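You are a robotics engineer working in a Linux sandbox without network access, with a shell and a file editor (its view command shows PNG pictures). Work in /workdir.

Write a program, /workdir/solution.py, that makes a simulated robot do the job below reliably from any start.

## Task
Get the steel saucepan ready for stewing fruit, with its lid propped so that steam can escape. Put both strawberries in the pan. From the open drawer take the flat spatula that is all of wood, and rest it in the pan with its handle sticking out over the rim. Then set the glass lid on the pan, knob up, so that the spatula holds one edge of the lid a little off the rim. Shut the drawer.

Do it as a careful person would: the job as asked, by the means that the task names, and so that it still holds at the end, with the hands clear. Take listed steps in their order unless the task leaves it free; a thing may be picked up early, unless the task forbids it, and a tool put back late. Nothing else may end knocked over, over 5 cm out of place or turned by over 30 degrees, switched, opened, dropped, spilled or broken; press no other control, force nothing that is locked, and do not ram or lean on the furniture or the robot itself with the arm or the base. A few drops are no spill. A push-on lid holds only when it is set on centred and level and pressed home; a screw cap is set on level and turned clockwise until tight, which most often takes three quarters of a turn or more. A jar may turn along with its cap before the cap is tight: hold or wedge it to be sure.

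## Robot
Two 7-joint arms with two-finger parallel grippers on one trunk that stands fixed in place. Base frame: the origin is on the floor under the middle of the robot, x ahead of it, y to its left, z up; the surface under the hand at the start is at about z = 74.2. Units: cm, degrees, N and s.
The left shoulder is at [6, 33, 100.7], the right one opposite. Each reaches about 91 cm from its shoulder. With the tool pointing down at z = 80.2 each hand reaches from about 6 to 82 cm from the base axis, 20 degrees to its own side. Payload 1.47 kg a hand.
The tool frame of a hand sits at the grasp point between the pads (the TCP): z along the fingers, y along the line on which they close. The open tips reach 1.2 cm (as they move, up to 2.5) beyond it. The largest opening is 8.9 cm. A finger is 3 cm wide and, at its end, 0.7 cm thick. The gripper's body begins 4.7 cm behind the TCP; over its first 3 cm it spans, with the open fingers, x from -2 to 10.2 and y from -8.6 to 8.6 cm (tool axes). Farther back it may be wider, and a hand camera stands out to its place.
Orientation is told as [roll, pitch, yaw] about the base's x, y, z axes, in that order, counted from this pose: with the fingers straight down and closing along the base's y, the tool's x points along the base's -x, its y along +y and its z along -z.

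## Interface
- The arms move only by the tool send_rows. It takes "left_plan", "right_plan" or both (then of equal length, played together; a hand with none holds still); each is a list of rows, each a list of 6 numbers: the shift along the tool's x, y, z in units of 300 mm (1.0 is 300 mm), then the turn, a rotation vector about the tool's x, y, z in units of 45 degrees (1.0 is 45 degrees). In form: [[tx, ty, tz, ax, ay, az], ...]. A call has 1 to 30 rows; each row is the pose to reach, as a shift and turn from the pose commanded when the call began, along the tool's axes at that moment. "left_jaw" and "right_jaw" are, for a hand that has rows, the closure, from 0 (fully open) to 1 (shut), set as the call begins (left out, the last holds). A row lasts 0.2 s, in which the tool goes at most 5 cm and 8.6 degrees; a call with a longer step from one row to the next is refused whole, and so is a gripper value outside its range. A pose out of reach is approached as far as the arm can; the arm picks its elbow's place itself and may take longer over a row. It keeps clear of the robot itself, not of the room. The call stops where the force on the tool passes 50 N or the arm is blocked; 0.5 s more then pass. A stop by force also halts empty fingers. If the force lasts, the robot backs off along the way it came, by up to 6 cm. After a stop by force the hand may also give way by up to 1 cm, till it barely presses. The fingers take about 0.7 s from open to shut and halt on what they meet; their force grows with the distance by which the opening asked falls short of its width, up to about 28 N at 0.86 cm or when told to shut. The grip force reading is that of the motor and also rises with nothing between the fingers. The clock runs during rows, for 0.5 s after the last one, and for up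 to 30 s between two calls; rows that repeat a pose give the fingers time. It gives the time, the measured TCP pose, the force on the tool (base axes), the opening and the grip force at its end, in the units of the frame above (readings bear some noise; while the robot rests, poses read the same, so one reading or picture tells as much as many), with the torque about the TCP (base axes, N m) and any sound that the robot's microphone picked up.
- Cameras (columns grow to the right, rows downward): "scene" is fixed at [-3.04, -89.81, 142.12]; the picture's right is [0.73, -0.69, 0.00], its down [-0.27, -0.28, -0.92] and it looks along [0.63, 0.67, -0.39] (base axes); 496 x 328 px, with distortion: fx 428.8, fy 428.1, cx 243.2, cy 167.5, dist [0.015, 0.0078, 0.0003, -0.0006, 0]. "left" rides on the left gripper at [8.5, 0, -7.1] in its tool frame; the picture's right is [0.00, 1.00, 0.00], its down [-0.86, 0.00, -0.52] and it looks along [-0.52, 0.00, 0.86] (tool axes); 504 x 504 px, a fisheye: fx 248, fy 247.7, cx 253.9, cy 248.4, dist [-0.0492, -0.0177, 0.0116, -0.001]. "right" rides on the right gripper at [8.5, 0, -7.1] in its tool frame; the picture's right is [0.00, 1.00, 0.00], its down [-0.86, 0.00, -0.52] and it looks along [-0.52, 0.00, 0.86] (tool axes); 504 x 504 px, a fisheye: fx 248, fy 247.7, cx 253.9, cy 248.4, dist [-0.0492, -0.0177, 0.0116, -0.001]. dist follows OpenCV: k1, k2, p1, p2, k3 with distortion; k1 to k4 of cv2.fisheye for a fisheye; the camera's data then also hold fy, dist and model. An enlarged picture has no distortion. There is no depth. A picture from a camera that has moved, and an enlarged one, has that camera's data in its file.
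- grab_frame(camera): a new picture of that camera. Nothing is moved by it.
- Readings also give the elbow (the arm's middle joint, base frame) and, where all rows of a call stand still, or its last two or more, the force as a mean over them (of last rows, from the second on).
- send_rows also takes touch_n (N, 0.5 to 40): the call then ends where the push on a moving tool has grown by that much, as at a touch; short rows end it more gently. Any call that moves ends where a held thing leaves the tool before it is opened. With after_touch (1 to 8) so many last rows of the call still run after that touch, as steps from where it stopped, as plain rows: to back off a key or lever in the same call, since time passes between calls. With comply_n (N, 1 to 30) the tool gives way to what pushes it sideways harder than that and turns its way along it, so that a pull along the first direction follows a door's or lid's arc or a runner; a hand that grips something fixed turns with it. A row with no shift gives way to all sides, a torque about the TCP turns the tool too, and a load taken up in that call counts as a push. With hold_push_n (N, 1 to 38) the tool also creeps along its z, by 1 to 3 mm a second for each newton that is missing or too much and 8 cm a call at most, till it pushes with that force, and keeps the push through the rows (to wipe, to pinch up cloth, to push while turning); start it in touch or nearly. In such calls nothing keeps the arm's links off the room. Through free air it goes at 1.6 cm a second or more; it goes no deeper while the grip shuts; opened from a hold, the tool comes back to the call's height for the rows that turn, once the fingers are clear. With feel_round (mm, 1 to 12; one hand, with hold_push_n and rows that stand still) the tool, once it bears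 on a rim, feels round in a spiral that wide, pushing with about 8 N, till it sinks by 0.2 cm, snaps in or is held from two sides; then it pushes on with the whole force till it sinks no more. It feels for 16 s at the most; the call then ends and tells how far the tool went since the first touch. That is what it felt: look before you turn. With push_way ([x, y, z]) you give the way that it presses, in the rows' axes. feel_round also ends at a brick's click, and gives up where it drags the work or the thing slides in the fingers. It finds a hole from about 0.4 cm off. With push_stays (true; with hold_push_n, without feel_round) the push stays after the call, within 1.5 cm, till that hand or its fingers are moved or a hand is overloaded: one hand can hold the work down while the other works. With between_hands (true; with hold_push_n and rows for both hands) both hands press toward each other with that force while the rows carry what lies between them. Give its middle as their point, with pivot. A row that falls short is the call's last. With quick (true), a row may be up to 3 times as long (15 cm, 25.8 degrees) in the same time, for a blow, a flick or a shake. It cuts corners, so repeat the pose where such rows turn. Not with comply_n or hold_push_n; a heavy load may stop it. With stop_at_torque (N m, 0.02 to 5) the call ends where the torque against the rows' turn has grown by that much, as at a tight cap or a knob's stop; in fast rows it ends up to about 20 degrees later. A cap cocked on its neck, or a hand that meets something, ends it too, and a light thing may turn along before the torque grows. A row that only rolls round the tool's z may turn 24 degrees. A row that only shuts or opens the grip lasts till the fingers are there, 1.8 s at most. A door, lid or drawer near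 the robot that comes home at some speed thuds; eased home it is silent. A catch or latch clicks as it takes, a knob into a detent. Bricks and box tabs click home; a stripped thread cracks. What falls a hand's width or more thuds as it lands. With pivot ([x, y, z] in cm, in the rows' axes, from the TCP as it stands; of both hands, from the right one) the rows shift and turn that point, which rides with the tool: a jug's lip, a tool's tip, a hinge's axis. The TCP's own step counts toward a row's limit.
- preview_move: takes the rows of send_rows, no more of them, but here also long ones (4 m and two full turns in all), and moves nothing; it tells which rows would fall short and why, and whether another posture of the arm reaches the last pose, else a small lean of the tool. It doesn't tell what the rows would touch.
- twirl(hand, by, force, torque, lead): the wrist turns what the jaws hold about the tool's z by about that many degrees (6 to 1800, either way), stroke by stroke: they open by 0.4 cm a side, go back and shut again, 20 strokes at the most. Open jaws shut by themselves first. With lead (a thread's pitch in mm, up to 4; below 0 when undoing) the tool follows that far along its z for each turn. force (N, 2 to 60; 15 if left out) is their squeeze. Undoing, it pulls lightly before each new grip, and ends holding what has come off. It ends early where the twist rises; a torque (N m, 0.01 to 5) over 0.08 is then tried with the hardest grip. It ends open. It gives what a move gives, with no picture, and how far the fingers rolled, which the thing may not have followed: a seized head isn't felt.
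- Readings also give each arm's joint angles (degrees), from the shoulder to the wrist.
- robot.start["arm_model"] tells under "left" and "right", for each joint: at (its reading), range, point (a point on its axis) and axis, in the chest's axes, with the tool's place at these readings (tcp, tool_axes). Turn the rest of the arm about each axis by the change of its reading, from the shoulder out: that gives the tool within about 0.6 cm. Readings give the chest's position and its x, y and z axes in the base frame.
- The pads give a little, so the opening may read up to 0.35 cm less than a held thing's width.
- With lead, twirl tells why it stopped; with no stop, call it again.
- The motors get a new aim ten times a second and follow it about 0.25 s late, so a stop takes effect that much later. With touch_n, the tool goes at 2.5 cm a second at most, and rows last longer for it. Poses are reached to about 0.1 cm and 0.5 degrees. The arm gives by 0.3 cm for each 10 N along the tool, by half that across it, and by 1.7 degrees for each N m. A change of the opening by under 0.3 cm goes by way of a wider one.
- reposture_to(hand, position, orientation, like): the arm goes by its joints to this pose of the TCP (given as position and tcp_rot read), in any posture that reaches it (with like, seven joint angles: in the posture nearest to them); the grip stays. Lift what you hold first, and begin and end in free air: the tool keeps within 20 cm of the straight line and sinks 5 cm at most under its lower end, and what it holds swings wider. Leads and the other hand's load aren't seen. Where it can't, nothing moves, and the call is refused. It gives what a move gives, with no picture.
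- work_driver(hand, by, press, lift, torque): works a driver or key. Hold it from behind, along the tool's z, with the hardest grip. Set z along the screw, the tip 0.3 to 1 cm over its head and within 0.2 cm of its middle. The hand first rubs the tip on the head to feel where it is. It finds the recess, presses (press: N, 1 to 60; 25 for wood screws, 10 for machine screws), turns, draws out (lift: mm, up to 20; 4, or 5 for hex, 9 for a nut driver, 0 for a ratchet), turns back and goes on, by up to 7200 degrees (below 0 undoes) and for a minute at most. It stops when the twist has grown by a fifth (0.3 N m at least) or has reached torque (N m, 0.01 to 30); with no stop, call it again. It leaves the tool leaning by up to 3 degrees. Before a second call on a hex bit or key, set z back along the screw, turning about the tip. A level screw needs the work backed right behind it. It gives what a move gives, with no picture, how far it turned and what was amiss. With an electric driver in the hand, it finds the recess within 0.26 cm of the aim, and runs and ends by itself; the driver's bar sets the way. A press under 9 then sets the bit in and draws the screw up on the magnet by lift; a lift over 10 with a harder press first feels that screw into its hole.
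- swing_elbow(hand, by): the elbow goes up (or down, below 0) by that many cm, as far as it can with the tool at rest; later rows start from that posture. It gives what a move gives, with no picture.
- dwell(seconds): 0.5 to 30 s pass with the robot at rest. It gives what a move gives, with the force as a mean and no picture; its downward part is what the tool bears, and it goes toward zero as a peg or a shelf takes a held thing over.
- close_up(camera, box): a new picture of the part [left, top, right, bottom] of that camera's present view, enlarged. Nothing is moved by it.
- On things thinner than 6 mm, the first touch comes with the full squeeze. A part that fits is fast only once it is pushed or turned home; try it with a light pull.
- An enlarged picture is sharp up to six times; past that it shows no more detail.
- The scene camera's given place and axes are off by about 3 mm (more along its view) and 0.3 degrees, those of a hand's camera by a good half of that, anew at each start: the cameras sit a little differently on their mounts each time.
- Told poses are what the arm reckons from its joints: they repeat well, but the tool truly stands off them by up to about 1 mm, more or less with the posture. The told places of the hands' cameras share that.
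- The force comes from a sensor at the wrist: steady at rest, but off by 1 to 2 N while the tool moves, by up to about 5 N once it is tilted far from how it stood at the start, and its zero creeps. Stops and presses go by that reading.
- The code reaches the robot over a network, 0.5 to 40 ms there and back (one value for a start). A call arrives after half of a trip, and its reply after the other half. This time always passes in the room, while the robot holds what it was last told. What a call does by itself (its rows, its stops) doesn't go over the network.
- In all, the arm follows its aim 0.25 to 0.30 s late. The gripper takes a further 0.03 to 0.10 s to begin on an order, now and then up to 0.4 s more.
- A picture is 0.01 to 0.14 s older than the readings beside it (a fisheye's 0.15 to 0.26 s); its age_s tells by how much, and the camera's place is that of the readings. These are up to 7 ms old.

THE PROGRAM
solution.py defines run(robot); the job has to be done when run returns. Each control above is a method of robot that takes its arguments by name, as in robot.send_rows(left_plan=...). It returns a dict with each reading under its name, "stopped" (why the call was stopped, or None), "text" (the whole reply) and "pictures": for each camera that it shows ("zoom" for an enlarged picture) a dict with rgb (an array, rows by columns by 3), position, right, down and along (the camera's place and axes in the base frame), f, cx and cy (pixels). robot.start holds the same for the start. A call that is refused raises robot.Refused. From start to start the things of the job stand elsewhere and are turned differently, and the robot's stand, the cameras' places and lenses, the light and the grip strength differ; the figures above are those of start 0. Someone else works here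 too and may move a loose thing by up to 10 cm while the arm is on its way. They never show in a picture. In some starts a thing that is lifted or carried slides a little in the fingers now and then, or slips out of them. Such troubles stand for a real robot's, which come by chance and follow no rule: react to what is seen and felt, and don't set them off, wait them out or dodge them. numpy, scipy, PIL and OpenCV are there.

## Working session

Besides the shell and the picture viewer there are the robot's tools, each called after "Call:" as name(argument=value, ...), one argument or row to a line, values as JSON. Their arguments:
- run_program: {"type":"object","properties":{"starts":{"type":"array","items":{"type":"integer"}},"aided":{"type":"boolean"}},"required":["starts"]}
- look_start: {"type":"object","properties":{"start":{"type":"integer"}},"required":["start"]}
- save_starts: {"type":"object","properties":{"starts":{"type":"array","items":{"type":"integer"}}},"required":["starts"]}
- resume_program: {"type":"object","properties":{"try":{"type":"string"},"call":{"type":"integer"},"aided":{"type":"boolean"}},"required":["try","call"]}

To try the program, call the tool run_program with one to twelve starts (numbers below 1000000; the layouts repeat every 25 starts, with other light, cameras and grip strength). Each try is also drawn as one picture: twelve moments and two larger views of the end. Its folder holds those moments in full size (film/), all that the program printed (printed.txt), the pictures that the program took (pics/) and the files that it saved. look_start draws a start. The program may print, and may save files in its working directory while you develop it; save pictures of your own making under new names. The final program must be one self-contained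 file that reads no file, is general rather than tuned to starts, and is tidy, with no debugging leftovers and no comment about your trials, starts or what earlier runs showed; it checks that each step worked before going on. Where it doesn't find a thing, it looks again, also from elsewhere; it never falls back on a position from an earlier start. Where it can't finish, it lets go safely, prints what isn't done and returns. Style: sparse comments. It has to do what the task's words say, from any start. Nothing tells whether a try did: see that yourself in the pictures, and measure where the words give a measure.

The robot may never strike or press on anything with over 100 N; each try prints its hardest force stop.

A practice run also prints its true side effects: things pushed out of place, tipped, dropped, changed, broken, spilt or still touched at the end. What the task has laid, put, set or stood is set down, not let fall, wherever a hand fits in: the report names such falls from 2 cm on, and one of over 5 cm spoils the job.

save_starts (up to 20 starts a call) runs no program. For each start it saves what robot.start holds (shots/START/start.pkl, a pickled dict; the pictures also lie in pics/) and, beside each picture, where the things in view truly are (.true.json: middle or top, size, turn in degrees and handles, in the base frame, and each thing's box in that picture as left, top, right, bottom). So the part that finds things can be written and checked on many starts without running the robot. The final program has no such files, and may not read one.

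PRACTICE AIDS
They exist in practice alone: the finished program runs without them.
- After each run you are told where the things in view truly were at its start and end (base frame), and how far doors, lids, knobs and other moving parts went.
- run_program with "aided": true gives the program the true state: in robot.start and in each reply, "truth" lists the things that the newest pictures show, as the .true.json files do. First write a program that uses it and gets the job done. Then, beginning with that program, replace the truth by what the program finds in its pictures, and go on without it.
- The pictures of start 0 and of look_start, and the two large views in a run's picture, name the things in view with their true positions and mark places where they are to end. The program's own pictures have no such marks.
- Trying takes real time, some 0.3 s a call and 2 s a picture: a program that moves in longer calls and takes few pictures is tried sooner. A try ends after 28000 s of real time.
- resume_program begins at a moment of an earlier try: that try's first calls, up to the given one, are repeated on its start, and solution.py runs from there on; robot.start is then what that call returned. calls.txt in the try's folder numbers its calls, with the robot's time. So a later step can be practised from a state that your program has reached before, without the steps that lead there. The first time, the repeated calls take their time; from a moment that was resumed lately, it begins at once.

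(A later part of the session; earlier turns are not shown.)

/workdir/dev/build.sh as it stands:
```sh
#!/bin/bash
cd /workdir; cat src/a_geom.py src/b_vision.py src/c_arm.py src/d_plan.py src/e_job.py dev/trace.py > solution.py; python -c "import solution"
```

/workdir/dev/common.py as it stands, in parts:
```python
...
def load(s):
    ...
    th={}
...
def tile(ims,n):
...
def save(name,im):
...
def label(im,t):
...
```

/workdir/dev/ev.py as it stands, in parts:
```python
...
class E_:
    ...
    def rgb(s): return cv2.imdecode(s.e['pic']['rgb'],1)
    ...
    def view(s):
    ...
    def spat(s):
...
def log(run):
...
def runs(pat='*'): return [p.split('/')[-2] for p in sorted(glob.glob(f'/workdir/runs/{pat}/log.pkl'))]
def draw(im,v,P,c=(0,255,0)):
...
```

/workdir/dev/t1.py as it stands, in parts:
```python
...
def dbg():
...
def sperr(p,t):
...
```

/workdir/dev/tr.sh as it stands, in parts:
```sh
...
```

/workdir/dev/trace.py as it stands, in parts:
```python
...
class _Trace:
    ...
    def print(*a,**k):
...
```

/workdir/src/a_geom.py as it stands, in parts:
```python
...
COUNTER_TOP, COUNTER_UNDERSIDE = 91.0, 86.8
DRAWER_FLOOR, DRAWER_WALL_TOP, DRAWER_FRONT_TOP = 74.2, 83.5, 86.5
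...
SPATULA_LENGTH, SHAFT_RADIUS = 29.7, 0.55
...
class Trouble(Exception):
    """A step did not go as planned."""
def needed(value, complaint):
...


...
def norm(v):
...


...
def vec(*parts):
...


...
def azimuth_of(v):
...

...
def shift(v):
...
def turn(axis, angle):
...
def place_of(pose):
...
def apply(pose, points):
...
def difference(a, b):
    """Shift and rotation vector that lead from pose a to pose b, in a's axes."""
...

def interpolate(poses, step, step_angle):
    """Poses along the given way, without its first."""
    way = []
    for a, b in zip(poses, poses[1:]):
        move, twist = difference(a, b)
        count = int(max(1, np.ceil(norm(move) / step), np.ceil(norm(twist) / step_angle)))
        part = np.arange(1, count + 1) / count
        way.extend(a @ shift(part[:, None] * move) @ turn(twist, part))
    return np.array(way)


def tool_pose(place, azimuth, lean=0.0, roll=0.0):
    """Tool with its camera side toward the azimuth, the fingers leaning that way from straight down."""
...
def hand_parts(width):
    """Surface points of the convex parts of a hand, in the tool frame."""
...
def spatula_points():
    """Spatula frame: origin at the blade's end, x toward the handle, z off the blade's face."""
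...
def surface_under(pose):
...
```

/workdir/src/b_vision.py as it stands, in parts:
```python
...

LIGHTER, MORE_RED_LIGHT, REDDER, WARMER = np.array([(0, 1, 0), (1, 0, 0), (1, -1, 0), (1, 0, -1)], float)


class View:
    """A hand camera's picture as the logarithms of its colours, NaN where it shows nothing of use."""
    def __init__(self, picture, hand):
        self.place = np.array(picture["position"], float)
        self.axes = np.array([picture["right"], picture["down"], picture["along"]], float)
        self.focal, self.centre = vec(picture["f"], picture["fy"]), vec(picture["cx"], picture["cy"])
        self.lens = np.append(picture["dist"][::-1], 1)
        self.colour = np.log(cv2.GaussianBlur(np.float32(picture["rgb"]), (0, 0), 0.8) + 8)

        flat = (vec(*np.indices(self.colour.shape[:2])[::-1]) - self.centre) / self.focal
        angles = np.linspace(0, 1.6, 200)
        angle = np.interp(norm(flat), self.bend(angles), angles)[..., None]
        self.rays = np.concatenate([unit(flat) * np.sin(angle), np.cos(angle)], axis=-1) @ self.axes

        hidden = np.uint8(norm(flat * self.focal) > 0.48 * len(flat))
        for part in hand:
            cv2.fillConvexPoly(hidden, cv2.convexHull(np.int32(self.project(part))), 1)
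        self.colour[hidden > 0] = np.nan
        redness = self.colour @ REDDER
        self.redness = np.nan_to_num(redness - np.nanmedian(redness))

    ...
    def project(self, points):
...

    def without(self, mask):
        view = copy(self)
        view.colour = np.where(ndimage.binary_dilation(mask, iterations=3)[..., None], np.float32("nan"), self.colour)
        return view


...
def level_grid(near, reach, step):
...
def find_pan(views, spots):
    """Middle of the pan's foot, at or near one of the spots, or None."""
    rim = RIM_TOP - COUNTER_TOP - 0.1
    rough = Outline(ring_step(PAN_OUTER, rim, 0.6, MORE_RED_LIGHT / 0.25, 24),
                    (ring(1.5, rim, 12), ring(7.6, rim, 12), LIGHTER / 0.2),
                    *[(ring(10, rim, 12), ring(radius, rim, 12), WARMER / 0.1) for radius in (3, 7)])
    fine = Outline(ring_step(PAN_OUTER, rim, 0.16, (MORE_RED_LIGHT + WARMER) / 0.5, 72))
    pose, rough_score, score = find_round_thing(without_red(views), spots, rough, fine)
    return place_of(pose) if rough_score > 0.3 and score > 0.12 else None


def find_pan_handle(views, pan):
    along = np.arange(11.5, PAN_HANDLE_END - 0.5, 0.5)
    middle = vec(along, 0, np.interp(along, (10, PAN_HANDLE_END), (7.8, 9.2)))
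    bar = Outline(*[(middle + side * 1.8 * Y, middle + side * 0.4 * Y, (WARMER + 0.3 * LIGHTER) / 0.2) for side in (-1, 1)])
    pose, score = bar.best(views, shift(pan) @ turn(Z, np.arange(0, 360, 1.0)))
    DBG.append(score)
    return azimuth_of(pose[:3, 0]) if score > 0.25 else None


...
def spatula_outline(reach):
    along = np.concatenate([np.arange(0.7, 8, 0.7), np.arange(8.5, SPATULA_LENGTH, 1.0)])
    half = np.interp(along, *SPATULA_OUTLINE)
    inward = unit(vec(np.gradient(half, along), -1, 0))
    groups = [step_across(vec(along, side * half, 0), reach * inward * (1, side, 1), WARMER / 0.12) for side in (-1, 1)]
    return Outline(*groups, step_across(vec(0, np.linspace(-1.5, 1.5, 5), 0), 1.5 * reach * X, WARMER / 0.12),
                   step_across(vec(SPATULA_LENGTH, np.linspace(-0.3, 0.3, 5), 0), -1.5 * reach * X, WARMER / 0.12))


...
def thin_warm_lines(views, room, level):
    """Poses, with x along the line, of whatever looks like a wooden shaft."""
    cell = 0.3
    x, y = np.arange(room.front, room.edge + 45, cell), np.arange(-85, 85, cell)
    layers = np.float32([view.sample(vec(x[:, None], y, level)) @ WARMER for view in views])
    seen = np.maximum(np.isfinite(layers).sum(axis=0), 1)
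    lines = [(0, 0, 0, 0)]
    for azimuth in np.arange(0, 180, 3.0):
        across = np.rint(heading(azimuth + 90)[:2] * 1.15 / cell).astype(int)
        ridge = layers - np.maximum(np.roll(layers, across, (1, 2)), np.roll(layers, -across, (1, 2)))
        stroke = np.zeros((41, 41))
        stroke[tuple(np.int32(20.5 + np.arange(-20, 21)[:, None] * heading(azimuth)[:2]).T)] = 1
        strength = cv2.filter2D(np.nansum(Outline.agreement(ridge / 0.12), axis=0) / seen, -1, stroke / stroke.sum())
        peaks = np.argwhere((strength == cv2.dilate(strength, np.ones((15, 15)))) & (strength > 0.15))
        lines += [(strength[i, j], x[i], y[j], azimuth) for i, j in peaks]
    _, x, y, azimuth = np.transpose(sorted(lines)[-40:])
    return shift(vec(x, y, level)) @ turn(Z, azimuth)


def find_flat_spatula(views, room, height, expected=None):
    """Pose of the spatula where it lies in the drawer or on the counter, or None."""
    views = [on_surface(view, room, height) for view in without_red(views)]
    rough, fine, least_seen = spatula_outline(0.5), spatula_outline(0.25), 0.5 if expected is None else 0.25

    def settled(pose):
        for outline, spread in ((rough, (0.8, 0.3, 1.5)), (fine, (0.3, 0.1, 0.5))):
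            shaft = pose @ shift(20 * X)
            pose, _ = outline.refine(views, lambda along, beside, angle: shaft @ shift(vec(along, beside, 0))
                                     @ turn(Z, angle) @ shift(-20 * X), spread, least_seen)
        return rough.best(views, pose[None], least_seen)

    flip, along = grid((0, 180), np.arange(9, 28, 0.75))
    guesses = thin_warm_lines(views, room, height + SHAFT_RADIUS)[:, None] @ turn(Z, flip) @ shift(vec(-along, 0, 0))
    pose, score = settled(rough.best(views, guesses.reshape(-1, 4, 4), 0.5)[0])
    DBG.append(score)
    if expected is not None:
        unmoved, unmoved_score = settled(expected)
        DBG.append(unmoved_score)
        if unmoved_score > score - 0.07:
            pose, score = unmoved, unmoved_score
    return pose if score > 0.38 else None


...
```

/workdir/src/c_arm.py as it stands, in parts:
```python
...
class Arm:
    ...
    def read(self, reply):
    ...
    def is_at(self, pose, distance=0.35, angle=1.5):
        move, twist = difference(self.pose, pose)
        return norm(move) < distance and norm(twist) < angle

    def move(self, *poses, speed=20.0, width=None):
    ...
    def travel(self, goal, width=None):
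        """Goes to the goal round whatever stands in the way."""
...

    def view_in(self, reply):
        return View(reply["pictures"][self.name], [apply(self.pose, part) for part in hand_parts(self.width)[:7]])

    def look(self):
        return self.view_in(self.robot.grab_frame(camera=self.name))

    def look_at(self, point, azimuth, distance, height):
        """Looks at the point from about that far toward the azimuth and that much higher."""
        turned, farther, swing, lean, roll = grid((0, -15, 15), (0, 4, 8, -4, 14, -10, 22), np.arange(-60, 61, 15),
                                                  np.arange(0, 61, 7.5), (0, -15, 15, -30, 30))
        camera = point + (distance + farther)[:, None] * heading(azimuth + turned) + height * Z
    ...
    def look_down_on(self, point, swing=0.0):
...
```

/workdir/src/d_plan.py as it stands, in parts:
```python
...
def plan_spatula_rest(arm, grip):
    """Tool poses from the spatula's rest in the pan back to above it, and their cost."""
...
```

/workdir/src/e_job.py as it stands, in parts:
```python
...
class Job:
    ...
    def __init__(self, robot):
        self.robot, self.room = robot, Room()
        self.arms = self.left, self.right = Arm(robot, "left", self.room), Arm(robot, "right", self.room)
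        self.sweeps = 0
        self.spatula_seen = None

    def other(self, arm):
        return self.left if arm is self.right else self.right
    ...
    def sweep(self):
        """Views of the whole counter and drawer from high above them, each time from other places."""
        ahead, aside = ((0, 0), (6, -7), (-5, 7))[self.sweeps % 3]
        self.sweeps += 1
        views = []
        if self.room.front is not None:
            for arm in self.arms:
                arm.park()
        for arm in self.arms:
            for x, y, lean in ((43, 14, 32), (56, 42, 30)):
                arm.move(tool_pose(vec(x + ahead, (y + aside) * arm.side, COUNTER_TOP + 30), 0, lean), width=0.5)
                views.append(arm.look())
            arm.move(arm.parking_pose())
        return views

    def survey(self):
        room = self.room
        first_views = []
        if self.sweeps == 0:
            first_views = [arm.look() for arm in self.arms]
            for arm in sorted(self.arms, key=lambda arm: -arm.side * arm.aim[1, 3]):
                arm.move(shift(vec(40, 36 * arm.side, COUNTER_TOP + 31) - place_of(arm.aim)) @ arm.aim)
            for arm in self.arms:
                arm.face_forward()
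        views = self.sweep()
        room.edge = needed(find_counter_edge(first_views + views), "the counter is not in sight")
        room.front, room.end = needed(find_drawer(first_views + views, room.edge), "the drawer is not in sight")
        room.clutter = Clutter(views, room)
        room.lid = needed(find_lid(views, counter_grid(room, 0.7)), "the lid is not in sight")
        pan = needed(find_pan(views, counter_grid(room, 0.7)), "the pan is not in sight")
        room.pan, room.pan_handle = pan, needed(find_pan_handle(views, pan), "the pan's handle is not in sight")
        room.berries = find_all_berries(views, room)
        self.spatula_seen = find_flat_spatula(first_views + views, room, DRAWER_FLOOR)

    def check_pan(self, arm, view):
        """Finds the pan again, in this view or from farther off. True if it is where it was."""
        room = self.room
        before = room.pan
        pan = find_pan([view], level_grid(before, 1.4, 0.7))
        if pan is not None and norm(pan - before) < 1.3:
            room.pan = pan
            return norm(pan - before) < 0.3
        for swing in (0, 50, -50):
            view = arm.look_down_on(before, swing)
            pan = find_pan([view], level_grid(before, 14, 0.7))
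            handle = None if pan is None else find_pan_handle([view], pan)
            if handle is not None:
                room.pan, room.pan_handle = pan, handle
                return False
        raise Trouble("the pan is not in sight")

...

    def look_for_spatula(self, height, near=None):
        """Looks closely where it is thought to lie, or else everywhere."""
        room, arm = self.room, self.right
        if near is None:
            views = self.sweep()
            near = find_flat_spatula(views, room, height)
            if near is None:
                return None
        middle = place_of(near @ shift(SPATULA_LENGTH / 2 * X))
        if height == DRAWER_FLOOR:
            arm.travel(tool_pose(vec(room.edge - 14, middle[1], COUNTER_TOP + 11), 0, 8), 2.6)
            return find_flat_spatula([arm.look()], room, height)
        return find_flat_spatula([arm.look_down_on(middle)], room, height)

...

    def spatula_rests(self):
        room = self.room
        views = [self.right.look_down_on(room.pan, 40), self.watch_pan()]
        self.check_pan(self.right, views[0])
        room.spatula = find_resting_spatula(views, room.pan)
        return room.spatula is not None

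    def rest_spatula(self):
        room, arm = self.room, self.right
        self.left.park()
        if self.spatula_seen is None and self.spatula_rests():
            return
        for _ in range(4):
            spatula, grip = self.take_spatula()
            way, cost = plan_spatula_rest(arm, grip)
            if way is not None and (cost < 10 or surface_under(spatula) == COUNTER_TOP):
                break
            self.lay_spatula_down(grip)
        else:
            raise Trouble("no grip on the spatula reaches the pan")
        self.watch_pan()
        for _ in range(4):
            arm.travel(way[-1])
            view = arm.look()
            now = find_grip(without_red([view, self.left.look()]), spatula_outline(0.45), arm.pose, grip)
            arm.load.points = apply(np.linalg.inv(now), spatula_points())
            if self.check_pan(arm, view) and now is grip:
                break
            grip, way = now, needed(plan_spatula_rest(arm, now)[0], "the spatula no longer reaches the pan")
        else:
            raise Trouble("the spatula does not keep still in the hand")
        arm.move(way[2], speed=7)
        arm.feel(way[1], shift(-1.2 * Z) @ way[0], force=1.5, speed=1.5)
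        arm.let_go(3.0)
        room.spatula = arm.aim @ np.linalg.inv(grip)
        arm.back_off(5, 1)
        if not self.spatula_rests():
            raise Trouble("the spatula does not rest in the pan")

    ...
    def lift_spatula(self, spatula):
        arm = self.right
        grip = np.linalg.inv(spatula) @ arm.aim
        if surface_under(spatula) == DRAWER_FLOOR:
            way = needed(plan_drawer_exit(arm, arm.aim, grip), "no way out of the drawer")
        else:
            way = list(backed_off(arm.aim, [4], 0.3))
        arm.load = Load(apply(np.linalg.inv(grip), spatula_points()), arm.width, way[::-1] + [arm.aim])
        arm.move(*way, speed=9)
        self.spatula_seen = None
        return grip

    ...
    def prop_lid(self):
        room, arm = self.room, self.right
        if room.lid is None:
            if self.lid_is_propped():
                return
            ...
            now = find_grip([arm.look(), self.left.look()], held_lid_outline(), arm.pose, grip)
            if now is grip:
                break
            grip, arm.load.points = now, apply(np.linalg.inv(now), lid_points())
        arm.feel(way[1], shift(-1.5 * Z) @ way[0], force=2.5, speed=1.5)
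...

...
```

```bash
cd /workdir; dev/tr.sh 021_start2 54 104; echo; dev/tr.sh 021_start17 88 146; echo ...; dev/tr.sh 021_start17 284 315 | tail -22
```

```text
54 t78 look_down_on/T l [45.7,17.2,113.6] 0,30,158 w 4.11 0.1
  SEE berries (([58.0,12.8,92.6] 172.8) ([70.0,61.3,92.6] -123.5)) | 5.93 3.00
57 t82 look_down_on/T l [58.5,56.6,113.7] 0,29,-155 w 4.11 0.0
  SEE berries (([70.3,62.0,92.6] -42.0)) | 7.45
60 t84 take_berry/T l [68.6,62.3,101.0] 0,15,166 w 5.59 0.1
  SEE berries (([70.6,61.9,92.6] -102.6)) | 7.11
62 t89 take_berry/feel l [70.3,62.0,94.0] 0,15,166 w 5.59 0.0
  SEE berries (([70.7,61.7,92.6] 8.9)) | 5.30
72 t99 pinch/grip l [70.3,62.0,94.1] 0,15,166 w 3.89 1.0
75 t102 pinch/grip l [70.3,62.0,94.1] 0,15,166 w 3.74 4.8
78 t105 back_off/move l [69.5,62.1,98.0] 0,15,166 w 3.74 5.0
  TRUE sb3.2 [69.7,62.5,96.2] -70.0 21
80 t112 move_berry/T l [59.1,10.7,105.6] 0,19,128 w 3.48 0.0 STOP25 left-tool
  TRUE sb3.4 [58.0,13.6,92.6] 155.0 52
  TRUE sb3.2 [64.0,11.5,92.6] -97.0 137
  TRUE sb3.4 [58.0,13.7,92.6] 153.0 54
PRINT put_berries_in: the left hand lost what it held
84 t117 park/T l [40.1,45.9,117.9] -0,9,-160 w 3.48 0.0
85 t121 sweep/move l [49.0,7.0,120.9] 0,31,-179 w 0.41 0.0
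87 t123 sweep/move l [62.0,35.0,120.9] -0,30,179 w 0.41 0.0
89 t126 sweep/move l [40.0,45.9,117.9] -0,10,-160 w 0.41 0.0
90 t128 sweep/move r [48.8,-6.9,121.1] -0,31,179 w 0.55 0.0
92 t131 sweep/move r [61.9,-34.9,121.1] -0,29,-179 w 0.55 0.0
94 t134 sweep/move r [40.0,-45.9,117.9] -0,10,160 w 0.55 0.1
96 t136 look_down_on/T l [45.7,17.4,113.4] -0,29,158 w 0.41 0.0
  SEE pan [57.7,12.7,91.0] | 0.51 0.42
  SEE berries (([64.0,11.4,92.6] 72.9) ([57.9,13.9,92.6] -105.7)) | 6.26 6.15
  SEE berries (([63.7,10.8,92.6] -91.9) ([57.9,13.5,92.6] 141.6)) | 7.05 7.65
  SEE berries (([64.6,12.5,92.6] 177.6) ([58.3,14.7,92.6] 137.5)) | 3.11 6.77
  SEE berries (([57.7,15.9,92.6] -163.6)) | 3.52
  SEE berries (([64.3,11.3,92.6] 1.0) ([57.9,14.0,92.6] 161.4)) | 8.63 5.98
  SEE all_berries ([57.9,14.0,92.6] [64.3,11.3,92.6]) | 8.63 5.98
99 t139 park/T l [40.0,45.9,117.9] -0,10,-160 w 0.41 0.0
101 t142 look_for_spatula/T r [34.2,-17.0,102.0] -0,8,-179 w 2.55 0.0
  SEE flat_spatula [44.1,-16.7,74.8] az180 el0 tilt0 | 0.67
104 t145 take_spatula/T r [33.8,-16.5,84.0] 0,19,179 w 2.55 0.1

88 t123 move_berry/feel l [59.7,-13.5,96.1] 0,15,139 w 3.08 3.9
  TRUE sb3.2 [59.2,-13.3,94.2] -25.0 26
89 t125 move_berry/feel l [59.7,-13.6,94.6] 0,15,139 w 3.08 4.3
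  TRUE sb3.2 [59.2,-13.4,92.8] -26.0 22
90 t126 let_go/grip l [59.7,-13.6,94.6] 0,15,139 w 3.89 0.1
91 t128 move_berry/move l [59.1,-13.0,105.5] 0,15,139 w 3.89 0.0
93 t130 look_down_on/T l [50.8,-5.8,113.6] -0,29,138 w 3.89 0.0
  SEE berries (([63.0,-16.0,92.6] 72.1) ([59.5,-13.8,92.6] 152.5)) | 4.12 7.31
96 t134 park/T l [39.9,45.9,117.9] 0,10,-159 w 3.89 0.0
98 t137 look_for_spatula/T r [39.3,7.3,101.9] 0,7,-179 w 2.59 0.0
  SEE flat_spatula [47.6,-23.4,74.8] az170 el0 tilt0 | 0.60
101 t142 take_spatula/T r [38.6,-21.7,83.7] 0,-0,170 w 2.59 0.0
  SEE flat_spatula [47.6,-23.9,74.8] az169 el0 tilt0 | 0.67 0.67
103 t146 take_spatula/feel r [38.7,-22.2,77.9] 0,0,169 w 2.59 0.1
104 t148 take_spatula/feel r [38.7,-22.2,76.7] 0,0,169 w 2.59 0.1 STOP7 touch
105 t149 take_spatula/move r [38.7,-22.2,76.8] 0,0,169 w 2.59 0.0
  SEE flat_spatula [46.8,-24.0,74.8] az169 el0 tilt0 | 0.66 0.66
107 t151 take_spatula/grip r [38.7,-22.2,76.8] 0,0,169 w 1.24 20.5
  TRUE spat [47.4,-23.8,74.8] -10.0 1
108 t157 lift_spatula/move r [28.9,-22.3,104.5] -0,-19,169 w 1.24 20.8
  TRUE spat [36.4,-23.8,99.6] -11.0 20
110 t160 watch_pan/T l [49.4,14.6,114.1] 14,59,129 w 3.89 0.1
113 t165 rest_spatula/T r [49.0,-27.7,108.0] 0,-7,-130 w 1.24 20.5
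  TRUE spat [54.5,-21.3,105.0] 50.0 7
  SEE grip [23.9,-0.0,2.1] az-180 el0 tilt0 | 0.49 0.53
  SEE pan None | 0.19 0.26
117 t167 look_down_on/T r [48.3,-18.5,113.6] -0,30,-161 w 1.24 21.0
  TRUE spat [56.5,-15.8,116.2] 19.0 30
  SEE pan [61.2,-13.6,91.0] | 0.34 0.36 0.31 0.07 0.28 0.02
  SEE pan_handle 10.0 | 0.32
120 t169 rest_spatula/T r [45.8,-22.4,108.1] 0,-7,-149 w 1.24 20.6
  TRUE spat [53.2,-18.2,105.0] 30.0 7
  SEE grip [23.4,-0.0,2.2] az-180 el1 tilt1 | 0.38 0.48
  SEE pan None | 0.24 0.30
124 t171 look_down_on/T r [48.9,-17.9,113.5] 0,30,-160 w 1.24 20.2
  TRUE spat [57.2,-15.1,116.2] 19.0 30
  SEE pan [61.2,-13.6,91.0] | 0.35 0.37 0.30 0.07 0.25 0.02
  SEE pan_handle -156.0 | 0.36
127 t174 rest_spatula/T r [50.1,-26.8,108.1] 0,-6,-130 w 1.24 21.2
  TRUE spat [55.6,-20.3,105.0] 50.0 7
  SEE grip [23.4,-0.0,2.2] az-180 el1 tilt1 | 0.53 0.54
  SEE pan None | 0.17 0.31
131 t176 look_down_on/T r [49.0,-17.9,113.5] -0,30,-160 w 1.24 20.9
  TRUE spat [57.2,-15.1,116.2] 19.0 30
  SEE pan [61.1,-13.7,91.0] | 0.36 0.38 0.30 0.07 0.24 0.02
  SEE pan_handle 11.0 | 0.32
134 t178 rest_spatula/T r [46.2,-22.3,108.1] -0,-6,-150 w 1.24 20.8
  TRUE spat [53.6,-18.1,105.0] 30.0 7
  SEE grip [23.4,-0.0,2.2] az-180 el1 tilt1 | 0.47 0.47
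  SEE pan None | 0.23 0.32
138 t180 look_down_on/T r [48.9,-18.0,113.5] -0,30,-160 w 1.24 20.7
  TRUE spat [57.1,-15.2,116.2] 19.0 30
  SEE pan [61.2,-13.5,91.0] | 0.34 0.37 0.29 0.06 0.24 0.02
  SEE pan_handle 11.0 | 0.32
PRINT rest_spatula: the spatula does not keep still in the hand
141 t184 recover/T r [28.9,-22.3,104.6] -0,-19,169 w 1.24 21.2
  TRUE spat [36.4,-23.7,99.7] -10.0 20
142 t190 recover/feel r [30.3,-22.3,91.7] -0,-19,169 w 1.24 20.5
  TRUE spat [37.8,-23.7,86.8] -10.0 20
143 t197 recover/feel r [37.7,-22.0,85.3] -0,-9,169 w 1.24 21.2
  TRUE spat [45.9,-23.6,81.9] -11.0 10
144 t202 recover/feel r [38.7,-22.2,76.8] -0,0,169 w 1.24 21.3 STOP23 touch
  TRUE spat [47.4,-23.9,74.8] -11.0 2
145 t204 let_go/grip r [38.7,-22.2,76.8] -0,0,169 w 2.52 0.0
  TRUE spat [47.4,-23.9,74.8] -11.0 0
146 t206 lift_clear/move r [38.6,-22.2,82.8] -0,0,169 w 2.52 0.0
...
288 t410 recover/feel r [38.6,-21.7,76.8] -0,0,168 w 1.24 21.2 STOP23 touch
  TRUE spat [47.6,-23.5,74.8] -11.0 3
289 t412 let_go/grip r [38.6,-21.7,76.8] -0,0,168 w 2.52 0.1
  TRUE spat [47.6,-23.5,74.8] -11.0 0
290 t414 lift_clear/move r [38.6,-21.7,82.7] -0,0,168 w 2.52 0.1
292 t417 park/T l [39.5,45.9,118.0] 0,10,-158 w 0.4 0.0
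294 t419 look_down_on/T r [51.3,-19.3,114.3] -14,22,178 w 2.52 0.1
297 t422 watch_pan/T l [50.0,15.0,114.1] 14,59,130 w 0.4 0.0
  SEE pan [61.2,-13.6,91.0] | 0.59 0.39
  SEE resting_spatula None | 0.10
300 t426 park/T l [39.5,45.8,118.0] -0,10,-159 w 0.4 0.1
302 t428 park/T r [39.9,-46.0,117.9] -0,10,160 w 2.52 0.0
303 t430 sweep/move l [43.0,13.8,120.7] -0,32,-179 w 0.4 0.0
305 t433 sweep/move l [55.5,42.0,121.1] -0,30,-179 w 0.4 0.1
307 t435 sweep/move l [39.5,45.8,118.0] 0,10,-159 w 0.4 0.0
308 t438 sweep/move r [42.8,-14.0,120.9] 0,31,-179 w 0.43 0.0
310 t440 sweep/move r [55.9,-42.0,121.0] -0,30,-179 w 0.43 0.0
312 t442 sweep/move r [39.9,-46.0,117.9] 0,10,160 w 0.43 0.0
  SEE flat_spatula [54.1,-5.9,74.8] az174 el0 tilt0 | 0.62
314 t445 look_for_spatula/T r [39.1,-5.8,101.9] 0,7,179 w 2.56 0.0
  SEE flat_spatula [47.8,-23.1,74.8] az168 el0 tilt0 | 0.65
PRINT rest_spatula: the spatula is out of reach
```

```bash
cd /workdir; cat > dev/t3.py <<'E'
exec(open('/workdir/dev/ev.py').read())
L=log('021_start17'); ims=[]
P=shift(vec(54.1,-5.9,74.8))@turn(Z,174)@shift(-14.85*X)
for e in L:
    if e.n in(304,309,311,315): ims.append(label(draw(e.rgb.copy(),e.view,apply(P,spatula_points()[::3])),e.n))
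    if e.n in(114,118): ims.append(label(e.rgb.copy(),e.n))
save('a.png',tile(ims,3))
E
python dev/t3.py
```

```text
(no output)
```

View /workdir/v/a.png

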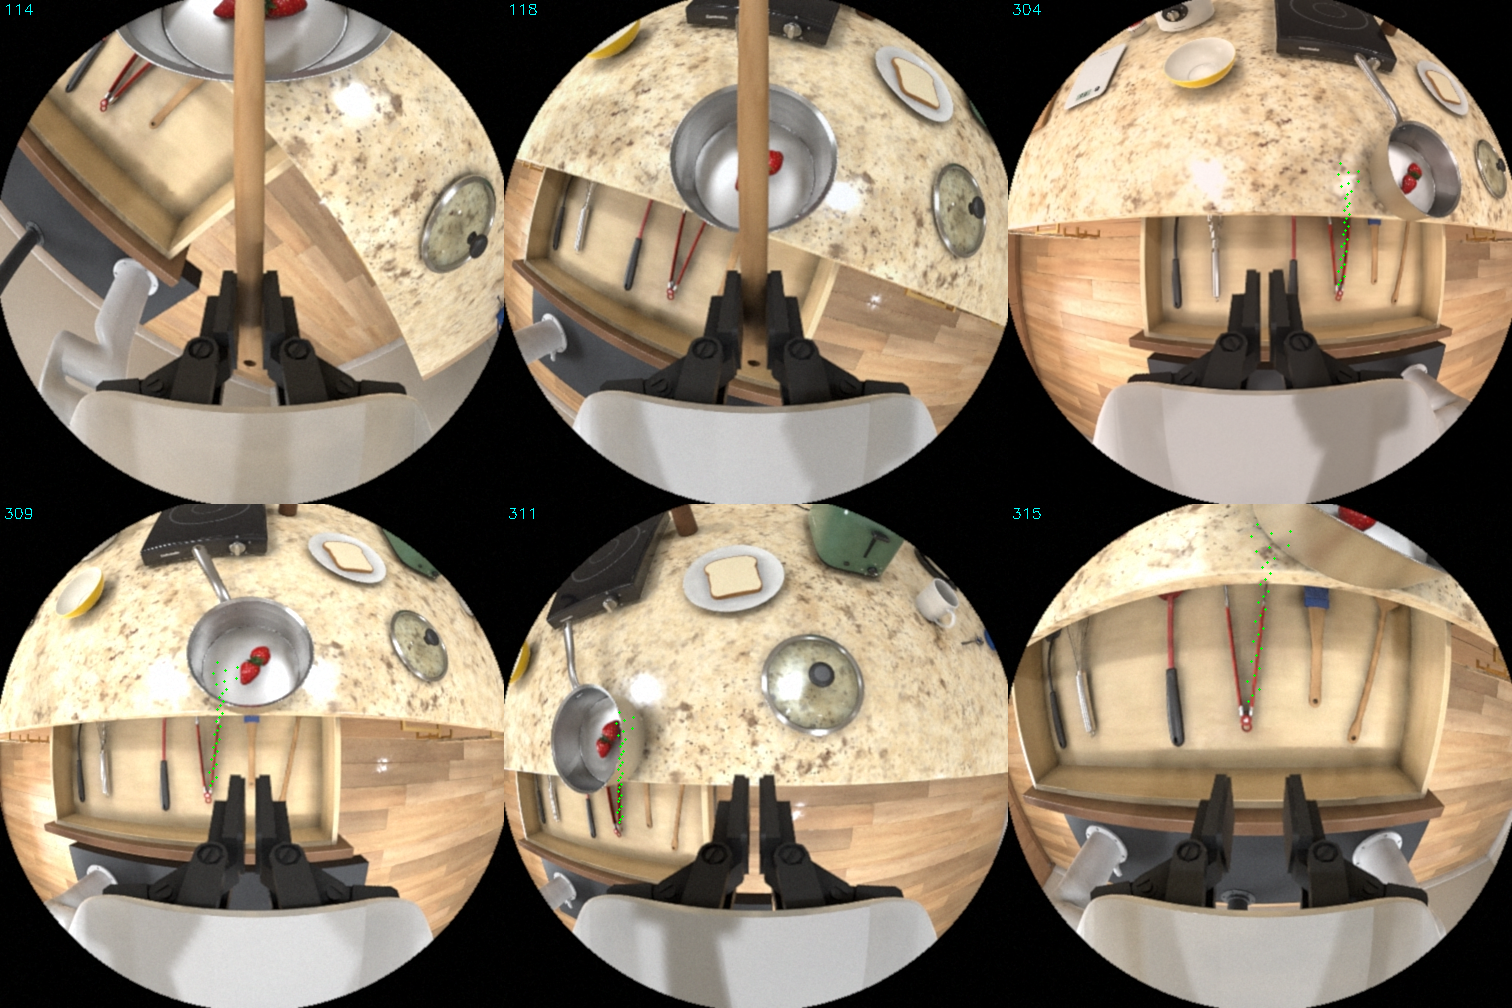

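```bash
cd /workdir; python - <<'E'
s=open('src/b_vision.py').read()
s=s.replace("(1, -1, 0), (1, 0, -1)], float)\n","(1, -1, 0), (1, 0, -1)], float)\nWOODIER = np.array([0, 1, -1]) / 0.08\n")
s=s.replace("WARMER / 0.12","WOODIER").replace("level)) @ WARMER for","level)) @ WOODIER for").replace("ridge / 0.12","ridge")
open('src/b_vision.py','w').write(s)
E
cat > dev/t3.py <<'E'
exec(open('/workdir/dev/t1.py').read().split("if __name__")[0])
cases=[]
for run in runs('021*')+runs('010*'):
    L=log(run); S=[e for e in L if 'survey' in e.who]
    cases.append((run+' S',S))
    if run=='021_start17': cases.append((run+' S2',[e for e in L if e.n in(304,306,309,311)]))
    for e in [e for e in L if 'look_for_spatula/look' in e.who or e.who=='spatula/look'][:2]: cases.append((run+' %d'%e.n,[e]))
for name,S in cases:
    o=[]
    for sh in (WARMER/.12,np.array([.3,.7,-1])/.09,np.array([0,1,-1])/.08,np.array([-.25,1.25,-1])/.07):
        WOODIER=sh; e=S[-1]; z=e.T['wooden spatula']['centre'][2]
        o+=['%-18s'%sperr(find_flat_spatula([e.view for e in S],e.room,DRAWER_FLOOR if z<80 else COUNTER_TOP),e.spat()),dbg()]
    print('%-18s'%name,*o)
E
timeout 550 python dev/t3.py
```

```text
021_start1 S       0.16,0.20,0.2      (0.59) 0.16,0.19,0.3      (0.57) 0.16,0.19,0.3      (0.54) 0.17,0.18,0.3      (0.52)
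021_start1 91      -0.06,-0.03,-0.3   (0.67) -0.06,-0.03,-0.3   (0.64) -0.06,-0.03,-0.2   (0.60) -0.06,-0.03,-0.2   (0.56)
021_start17 S      -6.94,-32.17,12.0  (0.52) None               (0.37) None               (0.34) None               (0.31)
021_start17 S2     -2.76,-18.01,5.0   (0.65) -2.75,-17.99,4.5   (0.47) -0.52,-0.52,-0.3   (0.45) -0.53,-0.50,-0.3   (0.41)
021_start17 99     -0.36,-0.78,0.2    (0.61) -0.36,-0.78,0.2    (0.57) -0.37,-0.78,0.2    (0.53) -0.37,-0.79,0.3    (0.49)
021_start17 171    0.16,-0.27,0.1     (0.66) 0.07,-0.28,0.1     (0.63) 0.05,-0.28,0.1     (0.60) 0.03,-0.28,0.1     (0.56)
021_start2 S       -0.10,0.04,-0.6    (0.54) -0.03,0.04,-0.6    (0.51) -0.01,0.09,-0.8    (0.47) -0.01,0.09,-0.8    (0.44)
021_start2 102     -0.12,-0.37,-0.2   (0.67) -0.12,-0.36,-0.2   (0.63) -0.12,-0.36,-0.2   (0.60) -0.12,-0.36,-0.2   (0.56)
010_start13 S      -17.48,-31.73,-3.1 (0.58) -9.77,-10.79,-7.7  (0.45) -9.77,-10.78,-7.7  (0.41) None               (0.38)
010_start15 S      7.80,32.55,176.8   (0.64) -0.05,11.72,173.2  (0.47) -0.03,11.74,173.4  (0.43) -0.01,11.77,173.7  (0.39)
010_start15 90     0.26,0.09,-0.0     (0.64) 0.28,0.10,0.0      (0.60) 0.28,0.10,0.0      (0.56) 0.29,0.10,0.1      (0.51)
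010_start15 93     0.09,0.22,0.1      (0.65) 0.10,0.22,0.1      (0.62) 0.09,0.19,-0.1     (0.58) 0.08,0.20,-0.0     (0.54)
010_start16 S      -1.76,-32.89,4.8   (0.63) -0.15,-0.31,0.9    (0.42) -0.16,-0.22,0.0    (0.38) None               (0.34)
010_start16 94     0.13,-0.01,0.7     (0.65) 0.14,0.02,-0.1     (0.62) 0.18,0.01,0.1      (0.58) 0.23,0.01,0.3      (0.55)
010_start16 97     0.42,0.03,0.5      (0.60) 0.50,0.05,0.2      (0.56) 0.50,0.07,0.1      (0.52) 0.50,0.07,0.1      (0.48)
010_start21 S      -16.83,-28.46,-5.4 (0.57) -0.35,-0.35,-0.7   (0.49) -0.32,-0.35,-0.7   (0.46) -0.34,-0.35,-0.7   (0.43)
010_start21 164    0.35,0.12,0.1      (0.66) 0.34,0.12,0.1      (0.63) 0.34,0.13,0.2      (0.59) 0.34,0.14,0.2      (0.55)
010_start21 167    0.16,0.12,0.3      (0.67) 0.16,0.13,0.2      (0.64) 0.16,0.13,0.2      (0.60) 0.15,0.13,0.2      (0.56)
010_start4 S       2.48,-19.84,-11.0  (0.49) -1.11,-10.69,-5.4  (0.45) -1.11,-10.66,-5.6  (0.41) None               (0.37)
010_start9 S       -10.35,-29.12,0.1  (0.59) -4.71,-7.75,-2.4   (0.44) -4.72,-7.71,-2.4   (0.41) None               (0.37)
```

```bash
cd /workdir; python - <<'E'
s=open('src/b_vision.py').read()
s=s.replace('''        hidden = np.uint8(norm(flat * self.focal) > 0.48 * len(flat))
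        for part in hand:
            cv2.fillConvexPoly(hidden, cv2.convexHull(np.int32(self.project(part))), 1)
        self.colour[hidden > 0] = np.nan
''','''        self.colour[(norm(flat * self.focal) > 0.48 * len(flat)) | self.covered_by(hand)] = np.nan
''')
s=s.replace('''    def without(self, mask):''','''    def covered_by(self, parts):
        mask = np.zeros(self.colour.shape[:2], np.uint8)
        for points in parts:
            cv2.fillConvexPoly(mask, cv2.convexHull(np.int32(self.project(points))), 1)
        return mask > 0

    def without(self, mask):''')
s=s.replace("return pose if score > 0.38 else None","return pose if score > 0.4 else None")
s=s.replace("return place_of(pose) if rough_score > 0.3 and score > 0.12 else None","return place_of(pose) if rough_score + 3 * score > 0.85 else None")
open('src/b_vision.py','w').write(s)

s=open('src/c_arm.py').read()
s=s.replace('''    def view_in(self, reply):
        return View(reply["pictures"][self.name], [apply(self.pose, part) for part in hand_parts(self.width)[:7]])

    def look(self):
        return self.view_in(self.robot.grab_frame(camera=self.name))
''','''    def look(self):
        picture = self.robot.grab_frame(camera=self.name)["pictures"][self.name]
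        return View(picture, [apply(self.pose, part) for part in hand_parts(self.width)[:7]])

    def past_load(self, view):
        return view.without(view.covered_by([apply(self.pose, self.load.points)])) if self.load else view
''')
open('src/c_arm.py','w').write(s)

s=open('src/e_job.py').read()
s=s.replace('''        self.spatula_seen = find_flat_spatula(first_views + views, room, DRAWER_FLOOR)
''','')
s=s.replace('''        self.spatula_seen = None

    def other''','''        self.spatula_seen, self.spatula_lifted = None, False

    def other''')
s=s.replace("pan = find_pan([view], level_grid(before, 1.4, 0.7))","pan = find_pan([arm.past_load(view)], level_grid(before, 1.4, 0.7))")
s=s.replace('''            view = arm.look_down_on(before, swing)
            pan = find_pan([view], level_grid(before, 14, 0.7))
            handle = None if pan is None else find_pan_handle([view], pan)
            if handle is not None:
''','''            views.append(arm.past_load(arm.look_down_on(before, swing)))
            pan = find_pan(views, level_grid(before, 14, 0.7))
            handle = None if pan is None else find_pan_handle(views, pan)
            if handle is not None:
''')
s=s.replace("        for swing in (0, 50, -50):\n","        views = []\n        for swing in (0, 50, -50):\n")
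a=s.index("    def look_for_spatula"); b=s.index("    def spatula_rests")
s=s[:a]+'''    def look_for_spatula(self, height, spot):
        room, arm = self.room, self.right
        if height == COUNTER_TOP:
            return find_flat_spatula([arm.look_down_on(spot)], room, height)
        arm.travel(tool_pose(vec(room.edge - 17, spot[1], COUNTER_TOP + 10), 0, 12), 2.6)
        return find_flat_spatula([arm.look()], room, height)

    def places_to_look(self):
        """Where the spatula was last seen, then along the drawer, then wherever the counter seems to show it."""
        room = self.room
        middle = shift(SPATULA_LENGTH / 2 * X)
        if self.spatula_seen is not None:
            yield surface_under(self.spatula_seen), place_of(self.spatula_seen @ middle)
        for beside in (13, 33, 53):
            yield DRAWER_FLOOR, vec(room.edge, room.end + beside, DRAWER_FLOOR)
        glimpse = find_flat_spatula(self.sweep(), room, COUNTER_TOP)
        if glimpse is not None:
            yield COUNTER_TOP, place_of(glimpse @ middle)

    def locate_spatula(self):
        for height, spot in self.places_to_look():
            spatula = self.look_for_spatula(height, spot)
            if spatula is not None:
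                return spatula
        raise Trouble("the spatula is not in sight")

'''+s[b:]
s=s.replace("if self.spatula_seen is None and self.spatula_rests():","if self.spatula_lifted and self.spatula_rests():")
s=s.replace('''        arm.move(*way, speed=9)
        self.spatula_seen = None
''','''        self.spatula_lifted = True
        arm.move(*way, speed=9)
''')
s=s.replace('''            arm.load.points = apply(np.linalg.inv(now), spatula_points())
            if self.check_pan(arm, view) and now is grip:
                break
            grip, way = now, needed(plan_spatula_rest(arm, now)[0], "the spatula no longer reaches the pan")
        else:
            raise Trouble("the spatula does not keep still in the hand")
''','''            steady, grip = alike(now, grip, 0.7, 3), now
            arm.load.points = apply(np.linalg.inv(grip), spatula_points())
            if self.check_pan(arm, view) and steady:
                break
            way = needed(plan_spatula_rest(arm, grip)[0], "the spatula no longer reaches the pan")
        else:
            raise Trouble("the spatula or the pan does not keep still")
''')
s=s.replace('''            if now is grip:
                break
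            grip, arm.load.points''','''            if alike(now, grip, 0.3, 2):
                break
            grip, arm.load.points''')
open('src/e_job.py','w').write(s)

s=open('src/a_geom.py').read()
s=s.replace('''def interpolate(''','''def alike(a, b, distance, angle):
    move, twist = difference(a, b)
    return norm(move) < distance and norm(twist) < angle


def interpolate(''')
open('src/a_geom.py','w').write(s)
s=open('src/c_arm.py').read()
s=s.replace('''        move, twist = difference(self.pose, pose)
        return norm(move) < distance and norm(twist) < angle
''','''        return alike(self.pose, pose, distance, angle)
''')
open('src/c_arm.py','w').write(s)
s=open('src/b_vision.py').read()
s=s.replace("return azimuth_of(pose[:3, 0]) if score > 0.25 else None","return azimuth_of(pose[:3, 0]) if score > 0.3 else None")
open('src/b_vision.py','w').write(s)
E
dev/build.sh
```

```text
(no output)
```

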